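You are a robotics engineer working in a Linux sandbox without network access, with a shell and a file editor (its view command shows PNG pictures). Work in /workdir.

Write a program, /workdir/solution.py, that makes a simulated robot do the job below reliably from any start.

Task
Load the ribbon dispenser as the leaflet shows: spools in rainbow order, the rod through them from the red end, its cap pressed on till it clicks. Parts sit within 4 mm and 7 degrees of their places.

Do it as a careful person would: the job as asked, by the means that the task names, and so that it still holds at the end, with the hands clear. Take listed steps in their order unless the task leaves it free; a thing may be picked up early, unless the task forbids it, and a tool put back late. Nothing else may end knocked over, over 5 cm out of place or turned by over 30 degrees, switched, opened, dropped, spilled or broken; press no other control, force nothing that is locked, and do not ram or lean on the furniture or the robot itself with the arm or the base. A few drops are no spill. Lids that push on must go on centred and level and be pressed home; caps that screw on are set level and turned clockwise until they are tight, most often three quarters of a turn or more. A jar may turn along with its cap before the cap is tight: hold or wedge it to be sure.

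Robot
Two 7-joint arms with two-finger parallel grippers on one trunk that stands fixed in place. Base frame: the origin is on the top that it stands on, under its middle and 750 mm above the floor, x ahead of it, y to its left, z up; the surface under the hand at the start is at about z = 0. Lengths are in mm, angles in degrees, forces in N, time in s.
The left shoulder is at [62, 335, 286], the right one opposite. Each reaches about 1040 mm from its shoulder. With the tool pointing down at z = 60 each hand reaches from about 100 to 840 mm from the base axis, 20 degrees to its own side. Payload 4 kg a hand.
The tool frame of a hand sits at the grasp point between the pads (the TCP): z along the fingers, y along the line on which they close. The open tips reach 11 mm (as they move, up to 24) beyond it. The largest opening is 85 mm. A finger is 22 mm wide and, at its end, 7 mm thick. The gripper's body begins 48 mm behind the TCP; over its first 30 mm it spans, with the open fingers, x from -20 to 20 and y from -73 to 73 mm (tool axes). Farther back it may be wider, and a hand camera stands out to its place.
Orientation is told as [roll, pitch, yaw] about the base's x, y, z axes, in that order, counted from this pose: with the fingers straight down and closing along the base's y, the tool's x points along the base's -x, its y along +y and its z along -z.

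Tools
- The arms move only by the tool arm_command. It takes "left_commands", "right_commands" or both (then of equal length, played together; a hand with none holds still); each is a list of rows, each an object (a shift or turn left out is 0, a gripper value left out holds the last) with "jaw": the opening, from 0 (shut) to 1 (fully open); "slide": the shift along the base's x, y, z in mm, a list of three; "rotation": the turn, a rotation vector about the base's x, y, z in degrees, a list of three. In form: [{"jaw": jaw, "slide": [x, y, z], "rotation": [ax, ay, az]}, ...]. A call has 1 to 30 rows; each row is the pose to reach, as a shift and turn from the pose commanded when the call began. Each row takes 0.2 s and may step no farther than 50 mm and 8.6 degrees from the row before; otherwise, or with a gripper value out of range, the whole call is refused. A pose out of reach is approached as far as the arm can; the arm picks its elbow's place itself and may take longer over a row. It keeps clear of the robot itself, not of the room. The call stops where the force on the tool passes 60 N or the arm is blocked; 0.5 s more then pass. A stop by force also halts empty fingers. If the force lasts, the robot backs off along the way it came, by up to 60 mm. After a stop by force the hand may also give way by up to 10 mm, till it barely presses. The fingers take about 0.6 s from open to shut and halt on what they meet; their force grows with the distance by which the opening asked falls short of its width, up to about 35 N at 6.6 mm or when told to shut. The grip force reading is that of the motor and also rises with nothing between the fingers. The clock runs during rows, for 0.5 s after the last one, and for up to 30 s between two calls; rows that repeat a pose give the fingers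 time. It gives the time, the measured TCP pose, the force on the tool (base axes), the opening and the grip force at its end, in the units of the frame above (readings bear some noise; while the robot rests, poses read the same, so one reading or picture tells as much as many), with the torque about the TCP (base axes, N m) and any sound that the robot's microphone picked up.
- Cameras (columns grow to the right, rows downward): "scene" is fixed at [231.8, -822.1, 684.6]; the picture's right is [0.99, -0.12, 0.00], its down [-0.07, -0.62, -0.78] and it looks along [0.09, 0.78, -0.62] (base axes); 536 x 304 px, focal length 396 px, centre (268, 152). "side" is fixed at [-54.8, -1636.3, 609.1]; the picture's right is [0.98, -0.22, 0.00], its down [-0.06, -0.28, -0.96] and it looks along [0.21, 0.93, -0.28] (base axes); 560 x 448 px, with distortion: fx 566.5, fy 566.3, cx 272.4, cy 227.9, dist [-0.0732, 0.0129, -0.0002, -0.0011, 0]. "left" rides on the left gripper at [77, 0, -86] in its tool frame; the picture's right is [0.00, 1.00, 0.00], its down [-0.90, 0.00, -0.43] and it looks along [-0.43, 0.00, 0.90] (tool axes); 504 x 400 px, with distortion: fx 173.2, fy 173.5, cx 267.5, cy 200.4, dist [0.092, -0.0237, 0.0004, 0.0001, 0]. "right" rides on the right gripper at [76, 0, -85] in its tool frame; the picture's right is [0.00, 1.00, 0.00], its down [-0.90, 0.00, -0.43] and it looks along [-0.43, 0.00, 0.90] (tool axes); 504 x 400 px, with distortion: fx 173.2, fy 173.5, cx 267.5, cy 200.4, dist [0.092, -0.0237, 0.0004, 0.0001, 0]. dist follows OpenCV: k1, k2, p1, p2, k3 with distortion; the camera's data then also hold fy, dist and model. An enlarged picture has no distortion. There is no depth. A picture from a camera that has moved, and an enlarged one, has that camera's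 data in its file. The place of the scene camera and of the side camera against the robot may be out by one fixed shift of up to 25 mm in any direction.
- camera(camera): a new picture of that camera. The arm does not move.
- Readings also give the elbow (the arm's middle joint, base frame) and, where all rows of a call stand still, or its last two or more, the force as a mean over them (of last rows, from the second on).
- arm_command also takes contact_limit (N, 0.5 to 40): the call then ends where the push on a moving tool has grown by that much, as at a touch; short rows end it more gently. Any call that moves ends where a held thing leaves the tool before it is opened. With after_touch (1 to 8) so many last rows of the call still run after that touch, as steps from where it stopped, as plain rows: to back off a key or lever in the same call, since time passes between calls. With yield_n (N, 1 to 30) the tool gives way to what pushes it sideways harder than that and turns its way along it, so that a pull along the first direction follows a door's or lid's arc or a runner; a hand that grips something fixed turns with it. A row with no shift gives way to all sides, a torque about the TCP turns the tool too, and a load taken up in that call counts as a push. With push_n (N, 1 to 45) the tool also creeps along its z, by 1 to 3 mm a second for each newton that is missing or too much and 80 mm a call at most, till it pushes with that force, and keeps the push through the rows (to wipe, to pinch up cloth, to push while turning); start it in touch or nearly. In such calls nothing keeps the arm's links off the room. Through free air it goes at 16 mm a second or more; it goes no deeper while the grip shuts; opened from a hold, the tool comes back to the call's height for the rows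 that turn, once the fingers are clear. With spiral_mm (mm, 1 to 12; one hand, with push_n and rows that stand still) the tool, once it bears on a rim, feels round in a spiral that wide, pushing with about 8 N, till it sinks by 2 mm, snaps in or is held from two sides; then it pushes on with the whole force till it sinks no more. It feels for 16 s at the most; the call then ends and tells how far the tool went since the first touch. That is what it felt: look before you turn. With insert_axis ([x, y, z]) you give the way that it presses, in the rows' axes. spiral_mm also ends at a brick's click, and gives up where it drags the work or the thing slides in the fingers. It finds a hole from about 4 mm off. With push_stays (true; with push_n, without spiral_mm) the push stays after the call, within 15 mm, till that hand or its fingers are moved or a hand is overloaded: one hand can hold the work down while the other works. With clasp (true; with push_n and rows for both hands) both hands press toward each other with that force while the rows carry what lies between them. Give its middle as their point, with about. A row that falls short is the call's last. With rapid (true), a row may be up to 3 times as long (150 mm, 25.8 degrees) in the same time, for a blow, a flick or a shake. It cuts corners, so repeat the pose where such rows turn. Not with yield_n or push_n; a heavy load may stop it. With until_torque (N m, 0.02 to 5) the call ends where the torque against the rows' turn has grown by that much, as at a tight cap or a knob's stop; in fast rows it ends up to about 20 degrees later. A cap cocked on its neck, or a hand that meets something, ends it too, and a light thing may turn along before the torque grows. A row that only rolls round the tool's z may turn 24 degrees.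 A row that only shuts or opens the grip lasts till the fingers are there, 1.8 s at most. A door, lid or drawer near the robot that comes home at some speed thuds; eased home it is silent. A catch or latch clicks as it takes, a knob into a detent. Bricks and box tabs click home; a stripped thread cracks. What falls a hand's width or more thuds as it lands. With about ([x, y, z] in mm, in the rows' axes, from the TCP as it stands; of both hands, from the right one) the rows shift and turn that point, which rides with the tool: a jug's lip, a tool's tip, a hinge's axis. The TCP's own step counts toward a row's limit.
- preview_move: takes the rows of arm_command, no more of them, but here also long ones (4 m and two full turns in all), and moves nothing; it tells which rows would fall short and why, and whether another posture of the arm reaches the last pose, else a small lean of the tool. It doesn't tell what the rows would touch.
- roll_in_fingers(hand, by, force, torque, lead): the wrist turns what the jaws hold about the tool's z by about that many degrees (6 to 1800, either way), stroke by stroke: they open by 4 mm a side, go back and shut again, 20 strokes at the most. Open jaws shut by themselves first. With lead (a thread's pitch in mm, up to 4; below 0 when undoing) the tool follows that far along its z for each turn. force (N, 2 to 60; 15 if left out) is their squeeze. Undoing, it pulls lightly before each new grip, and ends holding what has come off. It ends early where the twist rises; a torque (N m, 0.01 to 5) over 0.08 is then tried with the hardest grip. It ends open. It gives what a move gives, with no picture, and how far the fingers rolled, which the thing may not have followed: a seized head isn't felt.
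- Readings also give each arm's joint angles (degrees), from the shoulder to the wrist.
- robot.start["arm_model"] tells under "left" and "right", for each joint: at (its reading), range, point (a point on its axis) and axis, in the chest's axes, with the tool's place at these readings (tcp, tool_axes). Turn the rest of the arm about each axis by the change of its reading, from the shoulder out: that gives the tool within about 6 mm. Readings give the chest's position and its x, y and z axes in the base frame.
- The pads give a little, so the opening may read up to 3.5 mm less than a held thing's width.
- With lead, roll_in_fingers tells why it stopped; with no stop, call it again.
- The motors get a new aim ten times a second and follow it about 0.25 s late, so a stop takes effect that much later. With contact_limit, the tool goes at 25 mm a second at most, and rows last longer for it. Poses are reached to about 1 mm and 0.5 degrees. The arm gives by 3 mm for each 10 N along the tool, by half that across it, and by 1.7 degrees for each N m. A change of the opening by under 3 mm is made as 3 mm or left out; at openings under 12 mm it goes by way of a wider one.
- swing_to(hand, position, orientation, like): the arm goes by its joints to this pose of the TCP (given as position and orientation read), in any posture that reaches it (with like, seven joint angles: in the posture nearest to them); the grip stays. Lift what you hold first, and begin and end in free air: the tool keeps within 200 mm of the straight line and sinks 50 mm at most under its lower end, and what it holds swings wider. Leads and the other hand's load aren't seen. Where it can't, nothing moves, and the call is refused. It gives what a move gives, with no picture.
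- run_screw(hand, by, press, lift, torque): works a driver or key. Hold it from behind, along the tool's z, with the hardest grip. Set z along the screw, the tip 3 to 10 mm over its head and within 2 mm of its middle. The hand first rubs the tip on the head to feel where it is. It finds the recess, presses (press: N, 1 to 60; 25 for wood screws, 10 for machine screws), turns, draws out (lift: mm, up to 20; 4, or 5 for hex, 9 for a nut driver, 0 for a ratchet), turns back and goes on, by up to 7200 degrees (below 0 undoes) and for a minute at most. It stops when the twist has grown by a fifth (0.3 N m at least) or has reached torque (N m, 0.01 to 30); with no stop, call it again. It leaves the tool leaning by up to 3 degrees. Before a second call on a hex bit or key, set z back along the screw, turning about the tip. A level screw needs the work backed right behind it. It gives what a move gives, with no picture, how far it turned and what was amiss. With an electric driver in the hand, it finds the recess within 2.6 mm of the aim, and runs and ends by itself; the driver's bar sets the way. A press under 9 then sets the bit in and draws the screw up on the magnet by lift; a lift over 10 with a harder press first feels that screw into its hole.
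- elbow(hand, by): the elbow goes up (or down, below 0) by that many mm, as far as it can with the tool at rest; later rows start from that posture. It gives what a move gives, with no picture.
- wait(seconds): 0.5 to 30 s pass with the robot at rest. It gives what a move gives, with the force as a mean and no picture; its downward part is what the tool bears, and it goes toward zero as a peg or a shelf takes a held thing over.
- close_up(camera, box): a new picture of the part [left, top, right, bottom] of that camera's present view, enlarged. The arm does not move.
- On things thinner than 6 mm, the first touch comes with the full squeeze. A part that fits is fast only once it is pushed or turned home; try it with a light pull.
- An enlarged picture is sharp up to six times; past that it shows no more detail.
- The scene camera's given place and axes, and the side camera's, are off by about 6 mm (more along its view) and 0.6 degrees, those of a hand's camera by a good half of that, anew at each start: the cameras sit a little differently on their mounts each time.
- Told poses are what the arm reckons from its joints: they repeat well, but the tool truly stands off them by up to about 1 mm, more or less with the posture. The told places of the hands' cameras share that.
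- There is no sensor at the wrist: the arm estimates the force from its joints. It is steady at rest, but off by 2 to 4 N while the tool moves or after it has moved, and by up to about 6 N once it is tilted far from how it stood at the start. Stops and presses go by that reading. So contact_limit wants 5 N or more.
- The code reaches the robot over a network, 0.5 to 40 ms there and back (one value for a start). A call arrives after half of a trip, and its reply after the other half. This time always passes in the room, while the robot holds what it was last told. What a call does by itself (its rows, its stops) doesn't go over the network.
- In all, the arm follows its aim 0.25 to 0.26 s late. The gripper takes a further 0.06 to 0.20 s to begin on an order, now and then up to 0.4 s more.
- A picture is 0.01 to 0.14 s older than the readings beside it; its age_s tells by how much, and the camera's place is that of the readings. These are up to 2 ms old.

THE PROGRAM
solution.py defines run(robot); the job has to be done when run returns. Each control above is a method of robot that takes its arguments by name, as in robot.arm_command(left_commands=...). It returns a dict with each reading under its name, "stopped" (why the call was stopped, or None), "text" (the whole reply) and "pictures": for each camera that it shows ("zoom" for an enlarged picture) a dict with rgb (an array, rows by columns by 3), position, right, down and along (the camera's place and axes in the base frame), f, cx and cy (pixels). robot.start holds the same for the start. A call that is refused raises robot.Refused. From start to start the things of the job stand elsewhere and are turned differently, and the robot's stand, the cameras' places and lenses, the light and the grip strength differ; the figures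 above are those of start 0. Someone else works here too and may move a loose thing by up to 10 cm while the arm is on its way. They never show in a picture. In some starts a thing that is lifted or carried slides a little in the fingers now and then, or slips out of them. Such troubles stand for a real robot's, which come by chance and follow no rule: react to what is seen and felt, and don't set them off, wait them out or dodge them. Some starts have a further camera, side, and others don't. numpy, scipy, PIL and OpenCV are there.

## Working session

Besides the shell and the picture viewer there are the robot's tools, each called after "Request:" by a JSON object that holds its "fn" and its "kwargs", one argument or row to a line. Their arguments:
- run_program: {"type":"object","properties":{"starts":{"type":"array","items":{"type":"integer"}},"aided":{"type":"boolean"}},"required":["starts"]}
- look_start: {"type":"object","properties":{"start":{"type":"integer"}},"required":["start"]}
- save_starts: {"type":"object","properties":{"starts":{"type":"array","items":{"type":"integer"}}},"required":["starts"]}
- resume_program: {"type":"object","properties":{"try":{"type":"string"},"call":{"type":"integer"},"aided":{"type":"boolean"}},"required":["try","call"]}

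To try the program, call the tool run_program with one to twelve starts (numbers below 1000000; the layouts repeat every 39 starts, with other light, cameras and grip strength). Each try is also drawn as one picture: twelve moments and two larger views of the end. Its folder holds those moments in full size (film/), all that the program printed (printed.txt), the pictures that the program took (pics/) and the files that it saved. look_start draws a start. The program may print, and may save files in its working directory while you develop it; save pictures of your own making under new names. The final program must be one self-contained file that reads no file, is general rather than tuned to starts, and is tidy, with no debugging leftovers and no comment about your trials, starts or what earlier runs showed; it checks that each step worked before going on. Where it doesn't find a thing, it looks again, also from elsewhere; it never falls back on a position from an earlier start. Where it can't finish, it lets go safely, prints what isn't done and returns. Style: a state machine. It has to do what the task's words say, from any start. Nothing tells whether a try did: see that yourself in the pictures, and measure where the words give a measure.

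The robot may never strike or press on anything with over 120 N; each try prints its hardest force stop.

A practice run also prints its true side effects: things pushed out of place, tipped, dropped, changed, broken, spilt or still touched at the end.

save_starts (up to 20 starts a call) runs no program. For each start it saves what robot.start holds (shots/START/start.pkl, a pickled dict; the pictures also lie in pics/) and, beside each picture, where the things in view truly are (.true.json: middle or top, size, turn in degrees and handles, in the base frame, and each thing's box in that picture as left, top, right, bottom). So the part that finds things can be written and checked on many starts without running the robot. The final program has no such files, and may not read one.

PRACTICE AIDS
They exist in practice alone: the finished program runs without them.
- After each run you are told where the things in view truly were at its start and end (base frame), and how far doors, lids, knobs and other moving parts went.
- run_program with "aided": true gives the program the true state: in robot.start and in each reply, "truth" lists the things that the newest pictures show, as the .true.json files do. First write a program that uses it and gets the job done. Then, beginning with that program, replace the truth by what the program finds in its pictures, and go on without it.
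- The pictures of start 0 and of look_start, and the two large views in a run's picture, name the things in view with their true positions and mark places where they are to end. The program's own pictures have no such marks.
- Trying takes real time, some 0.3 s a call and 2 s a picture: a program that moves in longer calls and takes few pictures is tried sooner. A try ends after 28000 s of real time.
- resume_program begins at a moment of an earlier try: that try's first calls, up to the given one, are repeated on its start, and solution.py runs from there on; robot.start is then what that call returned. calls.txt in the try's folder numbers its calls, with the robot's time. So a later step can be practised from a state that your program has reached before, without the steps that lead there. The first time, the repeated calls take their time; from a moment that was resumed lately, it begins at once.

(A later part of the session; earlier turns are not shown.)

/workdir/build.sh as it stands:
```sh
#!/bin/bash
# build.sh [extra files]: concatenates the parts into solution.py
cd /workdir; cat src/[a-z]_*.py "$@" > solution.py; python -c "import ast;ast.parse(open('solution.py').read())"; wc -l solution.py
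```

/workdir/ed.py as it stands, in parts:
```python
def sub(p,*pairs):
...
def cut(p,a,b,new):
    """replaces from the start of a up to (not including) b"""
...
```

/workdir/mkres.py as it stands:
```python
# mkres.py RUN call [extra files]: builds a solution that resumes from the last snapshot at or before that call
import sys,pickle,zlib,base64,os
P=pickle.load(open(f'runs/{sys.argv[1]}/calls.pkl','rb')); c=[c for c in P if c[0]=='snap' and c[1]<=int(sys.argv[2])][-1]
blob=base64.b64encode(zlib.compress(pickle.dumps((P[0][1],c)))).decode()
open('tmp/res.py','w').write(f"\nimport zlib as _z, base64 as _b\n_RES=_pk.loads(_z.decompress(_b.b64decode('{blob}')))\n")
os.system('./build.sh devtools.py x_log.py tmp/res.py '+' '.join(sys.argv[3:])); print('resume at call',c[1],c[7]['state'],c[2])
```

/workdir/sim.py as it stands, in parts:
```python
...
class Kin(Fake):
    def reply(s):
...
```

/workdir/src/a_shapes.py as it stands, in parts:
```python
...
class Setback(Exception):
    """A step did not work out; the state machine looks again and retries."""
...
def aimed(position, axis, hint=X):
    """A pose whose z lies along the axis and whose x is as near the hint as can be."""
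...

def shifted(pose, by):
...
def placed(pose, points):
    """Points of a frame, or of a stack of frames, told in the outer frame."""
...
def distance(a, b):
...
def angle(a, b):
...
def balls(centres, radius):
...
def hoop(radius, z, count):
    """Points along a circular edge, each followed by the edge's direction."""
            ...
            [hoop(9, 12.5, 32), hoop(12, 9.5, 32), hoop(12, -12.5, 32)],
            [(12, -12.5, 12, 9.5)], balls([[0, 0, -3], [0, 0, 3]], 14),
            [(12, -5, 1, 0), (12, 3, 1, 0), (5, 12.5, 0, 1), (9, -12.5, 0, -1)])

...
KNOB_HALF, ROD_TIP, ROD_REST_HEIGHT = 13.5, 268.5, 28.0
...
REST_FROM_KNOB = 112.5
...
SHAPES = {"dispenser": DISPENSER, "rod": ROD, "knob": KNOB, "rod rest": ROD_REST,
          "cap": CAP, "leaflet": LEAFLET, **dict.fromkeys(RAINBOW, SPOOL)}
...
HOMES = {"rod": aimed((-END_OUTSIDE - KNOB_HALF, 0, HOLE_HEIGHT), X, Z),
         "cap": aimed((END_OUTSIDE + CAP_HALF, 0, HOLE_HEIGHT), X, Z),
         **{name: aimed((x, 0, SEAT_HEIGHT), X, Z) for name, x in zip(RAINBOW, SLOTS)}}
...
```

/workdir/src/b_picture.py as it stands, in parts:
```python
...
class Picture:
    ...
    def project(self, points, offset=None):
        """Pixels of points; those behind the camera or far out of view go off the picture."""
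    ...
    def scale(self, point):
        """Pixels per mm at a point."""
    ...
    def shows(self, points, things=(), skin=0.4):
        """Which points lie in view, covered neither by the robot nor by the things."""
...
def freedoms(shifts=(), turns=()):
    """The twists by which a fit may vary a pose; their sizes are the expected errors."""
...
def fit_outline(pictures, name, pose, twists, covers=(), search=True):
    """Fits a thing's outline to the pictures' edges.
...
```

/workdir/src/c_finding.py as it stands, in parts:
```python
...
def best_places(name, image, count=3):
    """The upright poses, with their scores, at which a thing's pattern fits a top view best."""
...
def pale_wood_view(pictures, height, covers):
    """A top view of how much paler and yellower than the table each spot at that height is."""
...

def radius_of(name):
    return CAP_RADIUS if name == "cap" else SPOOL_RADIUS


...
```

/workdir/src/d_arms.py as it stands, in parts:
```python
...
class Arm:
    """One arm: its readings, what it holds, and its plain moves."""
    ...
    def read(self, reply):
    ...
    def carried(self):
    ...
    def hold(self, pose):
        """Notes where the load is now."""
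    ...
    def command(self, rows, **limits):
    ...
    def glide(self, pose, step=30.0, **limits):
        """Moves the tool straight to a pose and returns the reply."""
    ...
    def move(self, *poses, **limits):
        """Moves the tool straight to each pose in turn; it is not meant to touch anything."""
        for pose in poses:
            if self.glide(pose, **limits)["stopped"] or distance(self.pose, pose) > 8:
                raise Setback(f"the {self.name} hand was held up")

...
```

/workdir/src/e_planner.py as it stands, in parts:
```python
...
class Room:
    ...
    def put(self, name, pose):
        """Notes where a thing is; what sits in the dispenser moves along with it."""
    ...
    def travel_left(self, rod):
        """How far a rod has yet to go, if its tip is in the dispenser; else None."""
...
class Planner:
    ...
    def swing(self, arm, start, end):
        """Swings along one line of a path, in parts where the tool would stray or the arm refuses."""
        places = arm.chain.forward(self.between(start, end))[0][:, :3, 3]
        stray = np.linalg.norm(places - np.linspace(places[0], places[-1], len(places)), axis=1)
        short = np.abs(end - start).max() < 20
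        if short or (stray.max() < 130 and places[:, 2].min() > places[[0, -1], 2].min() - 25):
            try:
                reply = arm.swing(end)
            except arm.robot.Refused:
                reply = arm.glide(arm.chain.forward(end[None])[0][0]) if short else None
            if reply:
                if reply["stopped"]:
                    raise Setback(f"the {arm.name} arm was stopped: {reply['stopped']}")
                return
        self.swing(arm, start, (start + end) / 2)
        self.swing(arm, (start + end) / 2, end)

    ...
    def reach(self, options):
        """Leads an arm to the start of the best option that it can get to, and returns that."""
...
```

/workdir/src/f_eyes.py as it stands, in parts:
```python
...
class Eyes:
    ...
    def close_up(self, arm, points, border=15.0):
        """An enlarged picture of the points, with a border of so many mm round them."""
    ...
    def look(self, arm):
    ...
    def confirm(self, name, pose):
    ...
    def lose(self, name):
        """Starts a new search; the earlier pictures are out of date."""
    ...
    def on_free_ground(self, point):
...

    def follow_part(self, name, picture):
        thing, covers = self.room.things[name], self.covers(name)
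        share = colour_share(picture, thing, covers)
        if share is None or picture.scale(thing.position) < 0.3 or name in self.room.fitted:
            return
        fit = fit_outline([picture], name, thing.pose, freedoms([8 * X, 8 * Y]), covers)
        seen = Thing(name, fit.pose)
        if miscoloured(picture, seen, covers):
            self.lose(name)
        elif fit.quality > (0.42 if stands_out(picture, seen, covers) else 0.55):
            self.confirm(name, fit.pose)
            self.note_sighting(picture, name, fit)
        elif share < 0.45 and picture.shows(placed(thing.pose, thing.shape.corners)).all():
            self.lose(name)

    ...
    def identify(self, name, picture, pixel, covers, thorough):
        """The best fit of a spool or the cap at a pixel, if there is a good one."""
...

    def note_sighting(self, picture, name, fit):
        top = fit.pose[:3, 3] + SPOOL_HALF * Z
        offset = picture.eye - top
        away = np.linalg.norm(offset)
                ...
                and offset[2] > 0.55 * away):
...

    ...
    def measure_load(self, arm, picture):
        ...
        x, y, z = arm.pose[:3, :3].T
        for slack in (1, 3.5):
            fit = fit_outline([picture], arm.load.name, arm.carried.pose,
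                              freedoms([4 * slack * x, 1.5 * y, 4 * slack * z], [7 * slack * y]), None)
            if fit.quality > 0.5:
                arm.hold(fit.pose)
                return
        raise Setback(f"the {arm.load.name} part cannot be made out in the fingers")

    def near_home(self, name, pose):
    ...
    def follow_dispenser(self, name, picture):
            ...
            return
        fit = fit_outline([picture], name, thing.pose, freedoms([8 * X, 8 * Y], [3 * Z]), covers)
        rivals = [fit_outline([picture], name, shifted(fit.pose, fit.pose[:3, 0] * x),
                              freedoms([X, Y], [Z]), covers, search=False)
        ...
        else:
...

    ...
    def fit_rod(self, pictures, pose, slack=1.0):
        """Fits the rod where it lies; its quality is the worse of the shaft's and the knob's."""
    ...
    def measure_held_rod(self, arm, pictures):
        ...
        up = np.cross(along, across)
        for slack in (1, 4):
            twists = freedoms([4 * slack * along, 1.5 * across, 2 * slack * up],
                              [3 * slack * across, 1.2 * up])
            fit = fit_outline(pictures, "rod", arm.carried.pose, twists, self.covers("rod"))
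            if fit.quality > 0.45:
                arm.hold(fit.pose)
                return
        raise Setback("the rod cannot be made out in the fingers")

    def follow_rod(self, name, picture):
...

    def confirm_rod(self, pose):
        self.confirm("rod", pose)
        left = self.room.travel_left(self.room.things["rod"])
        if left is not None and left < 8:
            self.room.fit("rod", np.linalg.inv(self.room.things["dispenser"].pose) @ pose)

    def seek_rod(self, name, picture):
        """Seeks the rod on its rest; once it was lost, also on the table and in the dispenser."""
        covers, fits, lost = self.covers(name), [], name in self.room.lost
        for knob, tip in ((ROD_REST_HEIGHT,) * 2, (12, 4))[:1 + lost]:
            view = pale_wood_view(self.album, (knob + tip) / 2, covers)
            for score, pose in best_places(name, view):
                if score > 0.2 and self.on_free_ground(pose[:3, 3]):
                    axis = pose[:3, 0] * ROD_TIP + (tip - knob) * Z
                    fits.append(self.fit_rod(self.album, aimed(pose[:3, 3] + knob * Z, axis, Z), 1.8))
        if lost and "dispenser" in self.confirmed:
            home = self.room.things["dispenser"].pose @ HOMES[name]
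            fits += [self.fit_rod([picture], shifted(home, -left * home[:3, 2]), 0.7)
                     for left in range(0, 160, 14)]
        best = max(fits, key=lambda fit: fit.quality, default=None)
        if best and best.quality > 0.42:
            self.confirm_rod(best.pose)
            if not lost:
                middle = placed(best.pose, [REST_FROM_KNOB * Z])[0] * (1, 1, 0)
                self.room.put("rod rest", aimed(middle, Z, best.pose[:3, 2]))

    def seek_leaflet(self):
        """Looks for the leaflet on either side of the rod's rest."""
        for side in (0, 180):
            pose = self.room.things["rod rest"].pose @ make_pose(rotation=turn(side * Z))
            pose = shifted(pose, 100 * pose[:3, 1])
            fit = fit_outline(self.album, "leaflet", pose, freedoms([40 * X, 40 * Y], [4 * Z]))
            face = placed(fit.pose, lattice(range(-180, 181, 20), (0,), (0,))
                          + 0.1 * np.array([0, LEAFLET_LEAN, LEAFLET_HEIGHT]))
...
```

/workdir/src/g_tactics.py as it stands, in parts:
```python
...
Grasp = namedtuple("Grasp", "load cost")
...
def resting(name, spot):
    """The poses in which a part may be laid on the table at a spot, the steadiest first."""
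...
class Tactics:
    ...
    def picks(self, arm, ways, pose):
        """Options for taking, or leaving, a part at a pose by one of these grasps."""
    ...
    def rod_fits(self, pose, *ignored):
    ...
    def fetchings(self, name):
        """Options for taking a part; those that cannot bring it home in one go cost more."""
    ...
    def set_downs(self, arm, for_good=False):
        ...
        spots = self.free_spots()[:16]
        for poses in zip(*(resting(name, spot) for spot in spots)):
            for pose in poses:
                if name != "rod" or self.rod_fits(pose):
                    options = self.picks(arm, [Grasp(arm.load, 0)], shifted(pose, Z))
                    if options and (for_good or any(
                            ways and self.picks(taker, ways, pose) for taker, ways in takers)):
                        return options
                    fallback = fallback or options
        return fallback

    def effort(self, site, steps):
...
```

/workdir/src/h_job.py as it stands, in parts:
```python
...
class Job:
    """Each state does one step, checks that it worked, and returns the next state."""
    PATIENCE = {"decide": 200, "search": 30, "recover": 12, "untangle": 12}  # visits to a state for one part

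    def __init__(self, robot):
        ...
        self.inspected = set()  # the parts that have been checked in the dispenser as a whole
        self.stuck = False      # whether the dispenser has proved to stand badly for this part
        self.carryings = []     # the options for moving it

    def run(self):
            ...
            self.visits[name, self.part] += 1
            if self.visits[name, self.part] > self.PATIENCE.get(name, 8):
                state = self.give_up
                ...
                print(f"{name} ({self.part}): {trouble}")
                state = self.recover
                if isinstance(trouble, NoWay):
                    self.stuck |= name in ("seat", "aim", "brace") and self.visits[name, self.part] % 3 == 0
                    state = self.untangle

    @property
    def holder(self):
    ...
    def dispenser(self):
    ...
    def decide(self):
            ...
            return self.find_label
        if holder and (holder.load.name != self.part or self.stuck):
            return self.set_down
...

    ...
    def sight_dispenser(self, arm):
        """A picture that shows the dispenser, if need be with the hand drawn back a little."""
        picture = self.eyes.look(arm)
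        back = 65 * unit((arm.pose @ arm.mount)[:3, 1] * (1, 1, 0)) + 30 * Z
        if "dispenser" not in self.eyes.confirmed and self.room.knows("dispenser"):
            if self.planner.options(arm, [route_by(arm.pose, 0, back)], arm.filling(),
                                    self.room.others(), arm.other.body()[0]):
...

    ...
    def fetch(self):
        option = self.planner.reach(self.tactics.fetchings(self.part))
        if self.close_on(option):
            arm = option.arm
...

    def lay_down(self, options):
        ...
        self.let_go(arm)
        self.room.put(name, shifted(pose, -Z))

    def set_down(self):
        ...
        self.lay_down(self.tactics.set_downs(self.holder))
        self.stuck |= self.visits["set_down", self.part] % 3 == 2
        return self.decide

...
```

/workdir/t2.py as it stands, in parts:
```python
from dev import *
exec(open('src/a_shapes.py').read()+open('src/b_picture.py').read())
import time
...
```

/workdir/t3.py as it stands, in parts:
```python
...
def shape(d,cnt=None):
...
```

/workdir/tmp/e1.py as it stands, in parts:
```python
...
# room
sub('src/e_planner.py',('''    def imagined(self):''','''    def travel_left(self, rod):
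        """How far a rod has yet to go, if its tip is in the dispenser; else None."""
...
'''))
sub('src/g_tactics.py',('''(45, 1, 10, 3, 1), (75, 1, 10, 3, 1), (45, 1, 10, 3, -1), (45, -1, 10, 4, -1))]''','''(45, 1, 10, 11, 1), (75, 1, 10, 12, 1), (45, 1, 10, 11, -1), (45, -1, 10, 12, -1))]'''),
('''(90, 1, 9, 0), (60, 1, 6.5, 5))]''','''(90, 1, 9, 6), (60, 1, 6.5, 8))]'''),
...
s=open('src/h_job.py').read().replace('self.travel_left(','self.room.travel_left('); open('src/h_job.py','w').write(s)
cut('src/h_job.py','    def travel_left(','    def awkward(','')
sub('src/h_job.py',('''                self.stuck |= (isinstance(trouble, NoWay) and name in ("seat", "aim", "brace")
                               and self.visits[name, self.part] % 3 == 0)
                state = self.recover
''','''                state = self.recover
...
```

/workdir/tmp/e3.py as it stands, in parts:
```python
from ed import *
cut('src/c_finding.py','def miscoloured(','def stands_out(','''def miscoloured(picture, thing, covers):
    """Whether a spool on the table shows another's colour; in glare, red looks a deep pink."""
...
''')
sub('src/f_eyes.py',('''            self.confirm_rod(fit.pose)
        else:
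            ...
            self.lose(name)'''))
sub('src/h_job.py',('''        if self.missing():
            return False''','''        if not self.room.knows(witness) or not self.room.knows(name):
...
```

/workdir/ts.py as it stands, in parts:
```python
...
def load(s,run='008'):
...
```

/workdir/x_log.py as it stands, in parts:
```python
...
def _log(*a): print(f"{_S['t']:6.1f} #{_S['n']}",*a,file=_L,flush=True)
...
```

View /workdir/tmp/m2.png

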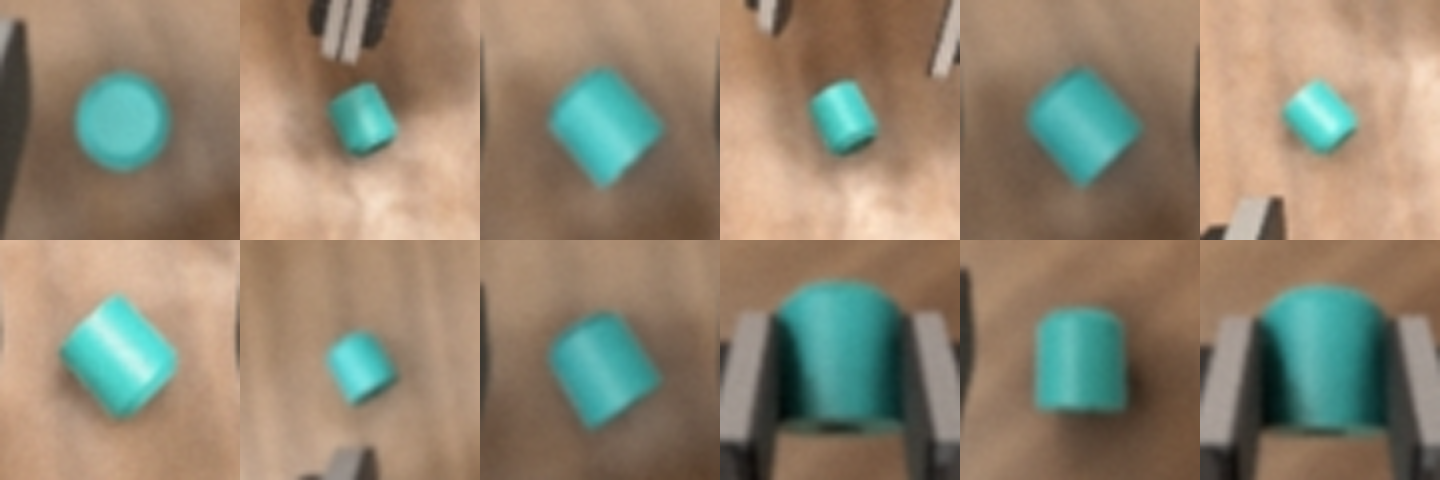

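View /workdir/tmp/m.png

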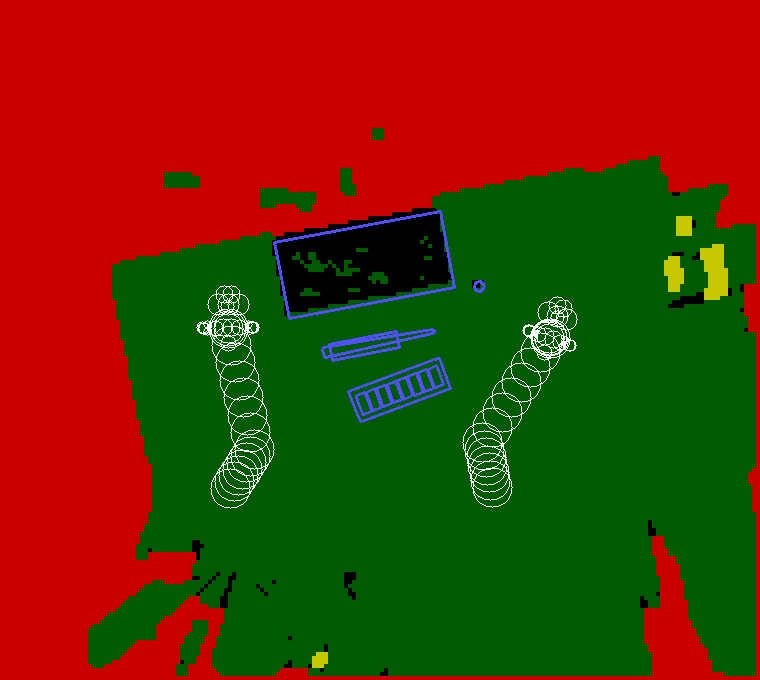

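```bash
cd /workdir; cat > tmp/e4.py <<'E'
from ed import *
sub('src/a_shapes.py',('''            [(12, -12.5, 12, 9.5)], balls([[0, 0, -3], [0, 0, 3]], 14),
            [(12, -5, 1, 0), (12, 3, 1, 0), (5, 12.5, 0, 1), (9, -12.5, 0, -1)])''',
'''            [(12, -12.5, 12, 9.5), (12, 9.5, 9, 12.5)], balls([[0, 0, -3], [0, 0, 3]], 14),
            [(12, -5, 1, 0), (12, 3, 1, 0), (5, 12.5, 0, 1), (9, -12.5, 0, -1)], [hoop(4.2, -12.5, 24)])'''))
sub('src/d_arms.py',('''            if self.glide(pose, **limits)["stopped"] or distance(self.pose, pose) > 8:
                raise Setback(f"the {self.name} hand was held up")''','''            stopped = self.glide(pose, **limits)["stopped"]
            if stopped or distance(self.pose, pose) > 8:
                raise Setback(stopped or f"the {self.name} hand fell short")'''))
sub('src/e_planner.py',('''raise Setback(f"the {arm.name} arm was stopped: {reply['stopped']}")''','raise Setback(reply["stopped"])'))
sub('src/f_eyes.py',('''    def note_sighting(''','''    def examine(self, arm, name):
        """Tells from an enlarged picture how a spool or the cap lies after it was lost."""
        thing = self.room.things[name]
        picture = self.close_up(arm, placed(thing.pose, thing.shape.corners), 20)
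        pixel = picture.project(thing.position)
        fit = self.identify(name, picture, pixel, self.covers(name), thorough=True)
        if fit:
            self.confirm(name, fit.pose)
        else:
            self.lose(name)

    def note_sighting('''),
('''        fit = fit_outline([picture], name, thing.pose, freedoms([8 * X, 8 * Y], [3 * Z]), covers)
        rivals''','''        twists = freedoms([15 * thing.pose[:3, 0], 8 * thing.pose[:3, 1]], [3 * Z])
        fit = fit_outline([picture], name, thing.pose, twists, covers)
        rivals'''),
('''        for slack in (1, 4):
            twists = freedoms([4 * slack * along, 1.5 * across, 2 * slack * up],
                              [3 * slack * across, 1.2 * up])
            fit = fit_outline(pictures, "rod", arm.carried.pose, twists, self.covers("rod"))
            if fit.quality > 0.45:
                arm.hold(fit.pose)
                return
        raise Setback("the rod cannot be made out in the fingers")
''','''        self.measure(arm, pictures, self.covers("rod"), lambda slack: freedoms(
            [4 * slack * along, 1.5 * across, 2 * slack * up], [3 * slack * across, 1.2 * up]))
'''),
('''        for slack in (1, 3.5):
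            fit = fit_outline([picture], arm.load.name, arm.carried.pose,
                              freedoms([4 * slack * x, 1.5 * y, 4 * slack * z], [7 * slack * y]), None)
            if fit.quality > 0.5:
                arm.hold(fit.pose)
                return
        raise Setback(f"the {arm.load.name} part cannot be made out in the fingers")
''','''        self.measure(arm, [picture], None, lambda slack: freedoms(
            [4 * slack * x, 1.5 * y, 4 * slack * z], [7 * slack * y]))

    @staticmethod
    def measure(arm, pictures, covers, twists):
        """Fits an arm's load close to where it should be, and with more slack in case it has slid."""
        close, loose = (fit_outline(pictures, arm.load.name, arm.carried.pose, twists(slack), covers)
                        for slack in (1, 3.5))
        best = loose if loose.quality > close.quality + 0.06 else close
        if best.quality < 0.45:
            raise Setback("the part cannot be made out in the fingers")
        arm.hold(best.pose)
'''))
cut('src/f_eyes.py','    def confirm_rod(','    def seek_leaflet(','''    def confirm_rod(self, pose):
        """Notes the rod's place, and whether it is at home or on its rest."""
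        self.confirm("rod", pose)
        left = self.room.travel_left(self.room.things["rod"])
        if left is not None and left < 8:
            self.room.fit("rod", np.linalg.inv(self.room.things["dispenser"].pose) @ pose)
        elif abs(pose[2, 3] - ROD_REST_HEIGHT) < 0.1:
            middle = placed(pose, [REST_FROM_KNOB * Z])[0] * (1, 1, 0)
            self.room.put("rod rest", aimed(middle, Z, pose[:3, 2]))

    def seek_rod(self, name, picture):
        """Seeks the rod on its rest; once it was lost, also on the table and in the dispenser.

        It then takes two pictures to tell at which height it lies.
        """
        covers, fits, lost = self.covers(name), [], name in self.room.lost
        for knob, tip in ((ROD_REST_HEIGHT,) * 2, (12, 4))[:1 + lost]:
            view = pale_wood_view(self.album, (knob + tip) / 2, covers)
            for score, pose in best_places(name, view):
                if score > 0.2 and self.on_free_ground(pose[:3, 3]):
                    axis = pose[:3, 0] * ROD_TIP + (tip - knob) * Z
                    fits.append(self.fit_rod(self.album, aimed(pose[:3, 3] + knob * Z, axis, Z), 1.8))
        if lost:
            fits = [fit for fit in fits if parallax(self.album, fit.pose[:3, 3], covers) > 15]
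        if lost and "dispenser" in self.confirmed:
            home = self.room.things["dispenser"].pose @ HOMES[name]
            fits += [self.fit_rod([picture], shifted(home, -left * home[:3, 2]), 0.7)
                     for left in range(0, 160, 14)]
        best = max(fits, key=lambda fit: fit.quality, default=None)
        if best and best.quality > 0.42:
            self.confirm_rod(best.pose)

''')
sub('src/c_finding.py',('''def radius_of(''','''def parallax(pictures, point, covers):
    """The widest angle between two of the lines along which the pictures show a point."""
    lines = [picture.eye - point for picture in pictures
             if picture.shows(point[None], covers)[0] and picture.scale(point) > 0.3]
    return max((angle(a, b) for a, b in product(lines, lines)), default=0)


def radius_of('''))
sub('src/g_tactics.py',('''        for poses in zip(*(resting(name, spot) for spot in spots)):
            for pose in poses:
                if name != "rod" or self.rod_fits(pose):
                    options = self.picks(arm, [Grasp(arm.load, 0)], shifted(pose, Z))
                    if options and (for_good or any(
                            ways and self.picks(taker, ways, pose) for taker, ways in takers)):
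                        return options
                    fallback = fallback or options
        return fallback
''','''        poses = [pose for row in zip(*(resting(name, spot) for spot in spots)) for pose in row
                 if name != "rod" or self.rod_fits(pose)]
        for drop in (1, 8, 18):
            for pose in poses:
                options = self.picks(arm, [Grasp(arm.load, 0)], shifted(pose, drop * Z))
                if options and (for_good or any(
                        ways and self.picks(taker, ways, pose) for taker, ways in takers)):
                    return options
                fallback = fallback or options
            if fallback:
                break
        return fallback
'''))
sub('src/h_job.py',('''        self.room.put(name, shifted(pose, -Z))
''','''        self.room.put(name, shifted(pose, (radius_of(name) - pose[2, 3]) * Z) if abs(pose[2, 2]) < 0.5
                      else shifted(pose, -Z))
''') if False else ('''        self.room.put(name, shifted(pose, -Z))
''','''        self.room.put(name, shifted(pose, -placed(pose, SHAPES[name].corners)[:, 2].min() * Z))
'''),
('''        self.eyes.look(arm)
        threaded =''','''        self.eyes.look(arm)
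        if name in self.eyes.confirmed and self.eyes.moves[name] > 1:
            self.eyes.examine(arm, name)
        threaded ='''),
('''        self.stuck = False      # whether the dispenser has proved to stand badly for this part
''','''        self.regrip = False     # whether the held part is to be laid down and taken anew
        self.stuck = False      # whether the dispenser has proved to stand badly for this part
'''),
('''                state = self.recover
                if isinstance(trouble, NoWay):
                    self.stuck |= name in ("seat", "aim", "brace") and self.visits[name, self.part] % 3 == 0
                    state = self.untangle
''','''                if name in ("seat", "aim", "thread", "brace", "press"):
                    self.visits["failure", self.part] += 1
                    self.regrip = self.visits["failure", self.part] % 2 == 0
                state = self.untangle if isinstance(trouble, NoWay) else self.recover
'''),
('(holder.load.name != self.part or self.stuck)','(holder.load.name != self.part or self.regrip)'),
('''        self.stuck |= self.visits["set_down", self.part] % 3 == 2
''','''        self.regrip, self.stuck = False, self.visits["set_down", self.part] % 2 == 0
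'''),
('''        option = self.planner.reach(self.tactics.fetchings(self.part))
''','''        self.regrip = False
        option = self.planner.reach(self.tactics.fetchings(self.part))
'''),
('self.PATIENCE.get(name, 8)','self.PATIENCE.get(name, 12)'),
('"recover": 12, "untangle": 12}','"recover": 20}'))
sub('src/f_eyes.py',('''    def follow_part(self, name, picture):''','''    def follow_part(self, name, picture):''' ))
E
./py tmp/e4.py; sed -i 's/self.regrip, self.stuck = False, self.visits\["set_down", self.part\] % 2 == 0/self.stuck = self.visits["set_down", self.part] % 2 == 0/' src/h_job.py
cat > x_drop.py <<'E'


# ---- dev only: lets chosen parts fall, as a slip would
import random as _rd
_DROPS=dict(globals().get('_DROPLIST',{}))
def _maybe_drop(arm,chance):
    if arm.load and _DROPS.get(arm.load.name,0)>0 and _rd.random()<chance:
        _DROPS[arm.load.name]-=1; _log('  ! TEST DROP',arm.load.name,arm.carried.position)
        arm.command([{'jaw':(arm.gap+8)/85}]*3+[{'jaw':0}]*3); raise Setback('test drop')
_sw=Arm.swing
def _swing(s,q):
    if s.load and _DROPS.get(s.load.name,0)>0 and _rd.random()<.7:
        try: _sw(s,s.posture+(q-s.posture)*_rd.uniform(.1,1))
        except s.robot.Refused: pass
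        _maybe_drop(s,1)
    return _sw(s,q)
Arm.swing=_swing
E
echo "_DROPLIST=dict(cap=4)" > tmp/dl.py; grep -n "STATE fetch cap" runs/015_start{2,6,7,16}/log.txt; cat runs/015_start2/calls.txt | sed -n '225,232p'; ./py mkres.py 015_start2 232 tmp/dl.py x_drop.py
```

```text
runs/015_start2/log.txt:161: 398.5 #220 STATE fetch cap
runs/015_start6/log.txt:170: 400.4 #219 STATE fetch cap
runs/015_start7/log.txt:181: 398.2 #223 STATE fetch cap
runs/015_start16/log.txt:163: 365.6 #214 STATE fetch cap
225 410.1 s arm_command
226 412.2 s arm_command
227 413.7 s arm_command
228 415.0 s arm_command
229 419.4 s swing_to
230 423.7 s swing_to
231 427.3 s swing_to
232 428.2 s arm_command
2521 solution.py
resume at call 228 brace cap
```

```bash
cd /workdir; python - <<'E'
s=open('mkres.py').read()
s=s.replace("print('resume at call',c[1],","print('resume at call',c[1]+sum(x[0]=='refused' for x in P[:[x is c for x in P].index(True)]),")
open('mkres.py','w').write(s)
E
./py mkres.py 015_start2 220 tmp/dl.py x_drop.py; sed -n '218,223p' runs/015_start2/calls.txt; head -3 runs/015_start2/calls.txt
```

```text
2521 solution.py
resume at call 221 fetch cap
218 396.5 s arm_command
219 397.4 s arm_command
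220 398.5 s arm_command
221 403.8 s swing_to
222 407.9 s swing_to
223 409.0 s arm_command
1 3.9 s swing_to
2 3.9 s camera
3 9.2 s swing_to
```

```bash
cd /workdir; python - <<'E'
s=open('mkres.py').read()
s=s.replace("c[1]+sum(x[0]=='refused' for x in P[:[x is c for x in P].index(True)]),","c[1],")
open('mkres.py','w').write(s)
E
./py mkres.py 015_start2 220 tmp/dl.py x_drop.py
```

```text
2521 solution.py
resume at call 220 fetch cap
```

Request:
{"fn": "resume_program", "kwargs": {
  "try": "015_start2",
  "call": 220,
  "aided": true
}}

```text
start 2: the program ran to its end; ended at 562 s after 96 calls; force stops 0; side effects: none; picture: runs/016_start2/film.png
truly, at the start (base frame, mm): ribbon dispenser middle [258.0, -143.0, 29.0], turned -77.0 degrees; red spool middle [470.0, -475.0, 11.0], turned 168.0 degrees; orange spool middle [437.0, 246.0, 11.0], turned -119.0 degrees; yellow spool middle [229.0, -521.0, 11.0], turned 111.0 degrees; green spool middle [373.0, 142.0, 11.0], turned -42.0 degrees; teal spool middle [176.0, 156.0, 11.0], turned -81.0 degrees; blue spool middle [193.0, -314.0, 11.0], turned -36.0 degrees; purple spool middle [96.0, 216.0, 11.0], turned 5.0 degrees; pink spool middle [434.0, -376.0, 11.0], turned -32.0 degrees; wooden rod middle [370.0, -117.0, 28.0], turned -167.0 degrees; end cap middle [287.0, -350.0, 13.0], turned 88.0 degrees; leaflet middle [563.0, -73.0, 133.0], turned -77.0 degrees; rod rest middle [366.0, -103.0, 15.0], turned -77.0 degrees
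truly, at the end (base frame, mm): ribbon dispenser middle [257.0, -141.0, 29.0], turned -77.0 degrees; red spool middle [236.0, -48.0, 39.0], turned -167.0 degrees; orange spool middle [242.0, -75.0, 39.0], turned 13.0 degrees; yellow spool middle [248.0, -102.0, 39.0], turned -167.0 degrees; green spool middle [254.0, -128.0, 39.0], turned 13.0 degrees; teal spool middle [260.0, -154.0, 39.0], turned 13.0 degrees; blue spool middle [266.0, -181.0, 39.0], turned 13.0 degrees; purple spool middle [272.0, -208.0, 39.0], turned -167.0 degrees; pink spool middle [279.0, -236.0, 39.0], turned -167.0 degrees; wooden rod middle [256.0, -136.0, 39.0], turned -167.0 degrees; end cap middle [287.0, -272.0, 39.0], turned 13.0 degrees; rod rest middle [367.0, -103.0, 15.0], turned -77.0 degrees; leaflet middle [563.0, -73.0, 133.0], turned -77.0 degrees; burner cap middle [217.0, 686.0, 185.0], turned -79.0 degrees; burner grate middle [99.0, 663.0, 185.0], turned -79.0 degrees
brace (cap): the arms are in each other's way
set_down (cap): test drop
brace (cap): it has slipped out of the fingers
Done: the spools are in rainbow order, the rod is through them and its cap is on.
t=562 calls=96 wall=136
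```

```bash
cd /workdir; grep -v "home? " runs/016_start2/log.txt | cut -c1-170 | head -70
```

```text
   0.0 #0 STATE fetch cap
 406.8 #2   reach right 9.9 [ 292.  -357.4   94.6] [-3.6  6.1 -7.1] dq 0
 407.9 #4   look cap:1.9 dis:1.1 | lost [] votes 7.0 leaf
 412.7 #7   grip 24.0
 414.0 #8 STATE brace cap
 421.3 #9   ! TEST DROP cap [ 269.1 -300.   101.5]
 423.6 #10    ! arm_command  ['heard: thud'] [array([-0.7, -1.1, -1.5]), array([3.5, 0. , 0. ])]
 425.7 #11   ! TEST DROP cap [ 354.  -383.6  164.8]
 427.8 #12 SETBACK the arms are in each other's way
 427.8 #12 STATE untangle cap
 427.8 #12 STATE recover cap
 427.8 #12   LOSE cap [('dispenser', 0.28, 283), ('dispenser', 0.26, 267), ('cap', 0.84, 96)]
 427.8 #13   look  | lost ['cap'] votes 7.0 leaf
 427.8 #14   look cap:1.3 dis:0.2 | lost [] votes 7.0 leaf
 427.8 #14 STATE fetch cap
 430.6 #15   reach right 43.3 [ 404.7 -292.3   94.7] [-3.5  6.1 -7.1] dq 0
 432.1 #17   look cap:1.5 dis:1.4 | lost [] votes 7.4 leaf
 436.7 #21   grip 24.0
 438.0 #22 STATE brace cap
 438.0 #22 STATE set_down cap
 443.1 #24   reach right 1.0 [325.6  54.9  95.8] [-5.   5.  -7.1] dq 1
 443.1 #25   look  | lost [] votes 7.4 leaf
 443.1 #25   hold [('cap', 0.69, 99), ('cap', 0.74, 99)] [-2.5 -0.6  2.3] 0.6
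 446.4 #27   let go [ 2.1 -0.3  2.5]
 448.6 #29   glide off [-0.9 -0.2  0.8] [0. 0. 0.]
 449.7 #30 STATE fetch cap
 450.7 #31   reach right 44.0 [325.5  54.4  94.7] [-5.   5.  -7.1] dq 1
 451.6 #33   look cap:1.9 | lost [] votes 7.4 leaf
 456.3 #37   grip 24.0
 457.6 #38 STATE brace cap
 457.6 #38 STATE set_down cap
 460.3 #39   ! TEST DROP cap [315.3  64.4  78.7]
 462.8 #40 SETBACK test drop
 462.8 #40 STATE recover cap
 462.8 #40   LOSE cap [('cap', 0.85, 114), ('cap', 0.68, 107), ('cap', 0.94, 114)]
 462.8 #40 STATE search cap
 466.0 #41   reach right 0.5 [331.7  72.1 235. ] [-0.8 -0.8 -9.9] dq 0
 466.0 #42   look cap:1.6 dis:1.7 | lost [] votes 7.8 leaf
 466.0 #42 STATE fetch cap
 477.8 #45   reach right 10.8 [264.8  39.7  94.6] [-0.  -7.1 -7.1] dq 2
 479.1 #47   look cap:1.8 dis:1.1 | lost [] votes 7.8 leaf
 483.7 #51   grip 24.0
 485.0 #52 STATE brace cap
 489.7 #55   ! TEST DROP cap [376. -70.  87.]
 498.8 #58   reach left 3.8 [247.5  -4.6 115.9] [-2.5 -0.5 -9.7] dq 2
 501.6 #59   reach right 6.6 [ 299.7 -318.   111.8] [-3.3  6.5 -6.9] dq 1
 501.6 #59   LOSE cap [('dispenser', 0.46, 237), ('cap', 0.85, 95), ('cap', 0.9, 95)]
 501.6 #59 SETBACK it has slipped out of the fingers
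 501.6 #59 STATE recover cap
 501.6 #59 STATE search cap
 506.3 #61   reach left 0.6 [ 327.6 -202.9  207. ] [-1.7 -5.  -8.5] dq 1
 506.3 #62   look cap:1.0 dis:0.7 | lost [] votes 7.8 leaf
 506.3 #62 STATE fetch cap
 515.6 #64   reach right 24.2 [ 317.  -116.8   93.3] [-2.5 -0.4 -9.7] dq 2
 517.0 #66   look cap:1.9 dis:1.8 | lost [] votes 7.8 leaf
 521.7 #70   grip 23.6
 523.0 #71 STATE brace cap
 526.1 #72   reach right 7.5 [ 299.8 -310.8  119.5] [-3.   2.  -9.3] dq 1
 531.2 #73   reach left 3.9 [227.9  -9.6 118.6] [  0.   0. -10.] dq 1
 532.1 #75   look dis:1.1 rod:1.4 | lost [] votes 7.8 leaf
 536.8 #78   grip 23.6
 537.7 #79 STATE press cap
 537.7 #80   look dis:0.8 | lost [] votes 7.8 leaf
 537.7 #80   refer ('dispenser', 0.67, 113) [-0.4  0.7 -1.3]
 539.9 #83   refer ('dispenser', 0.75, 53) [-0.3  0.1 -0.7]
 539.9 #83   hold [('cap', 0.87, 113), ('cap', 0.87, 113)] [-0.5 -1.6 -1. ] 2.1
 544.3 #85    ! arm_command  ['heard: snap'] [array([-1.5,  9.5,  1.7]), array([  3.3, -14.3,   2.8])]
 544.3 #85   glide off [ 2.5 -5.  -0.3] [-0.6 -0.3 -0. ]
 545.6 #86   glide off [-2.3  4.6  0. ] [ 0.4  0.2 -0.1]
 546.5 #87   let go [ 2.9 -1.6  0.4]
```

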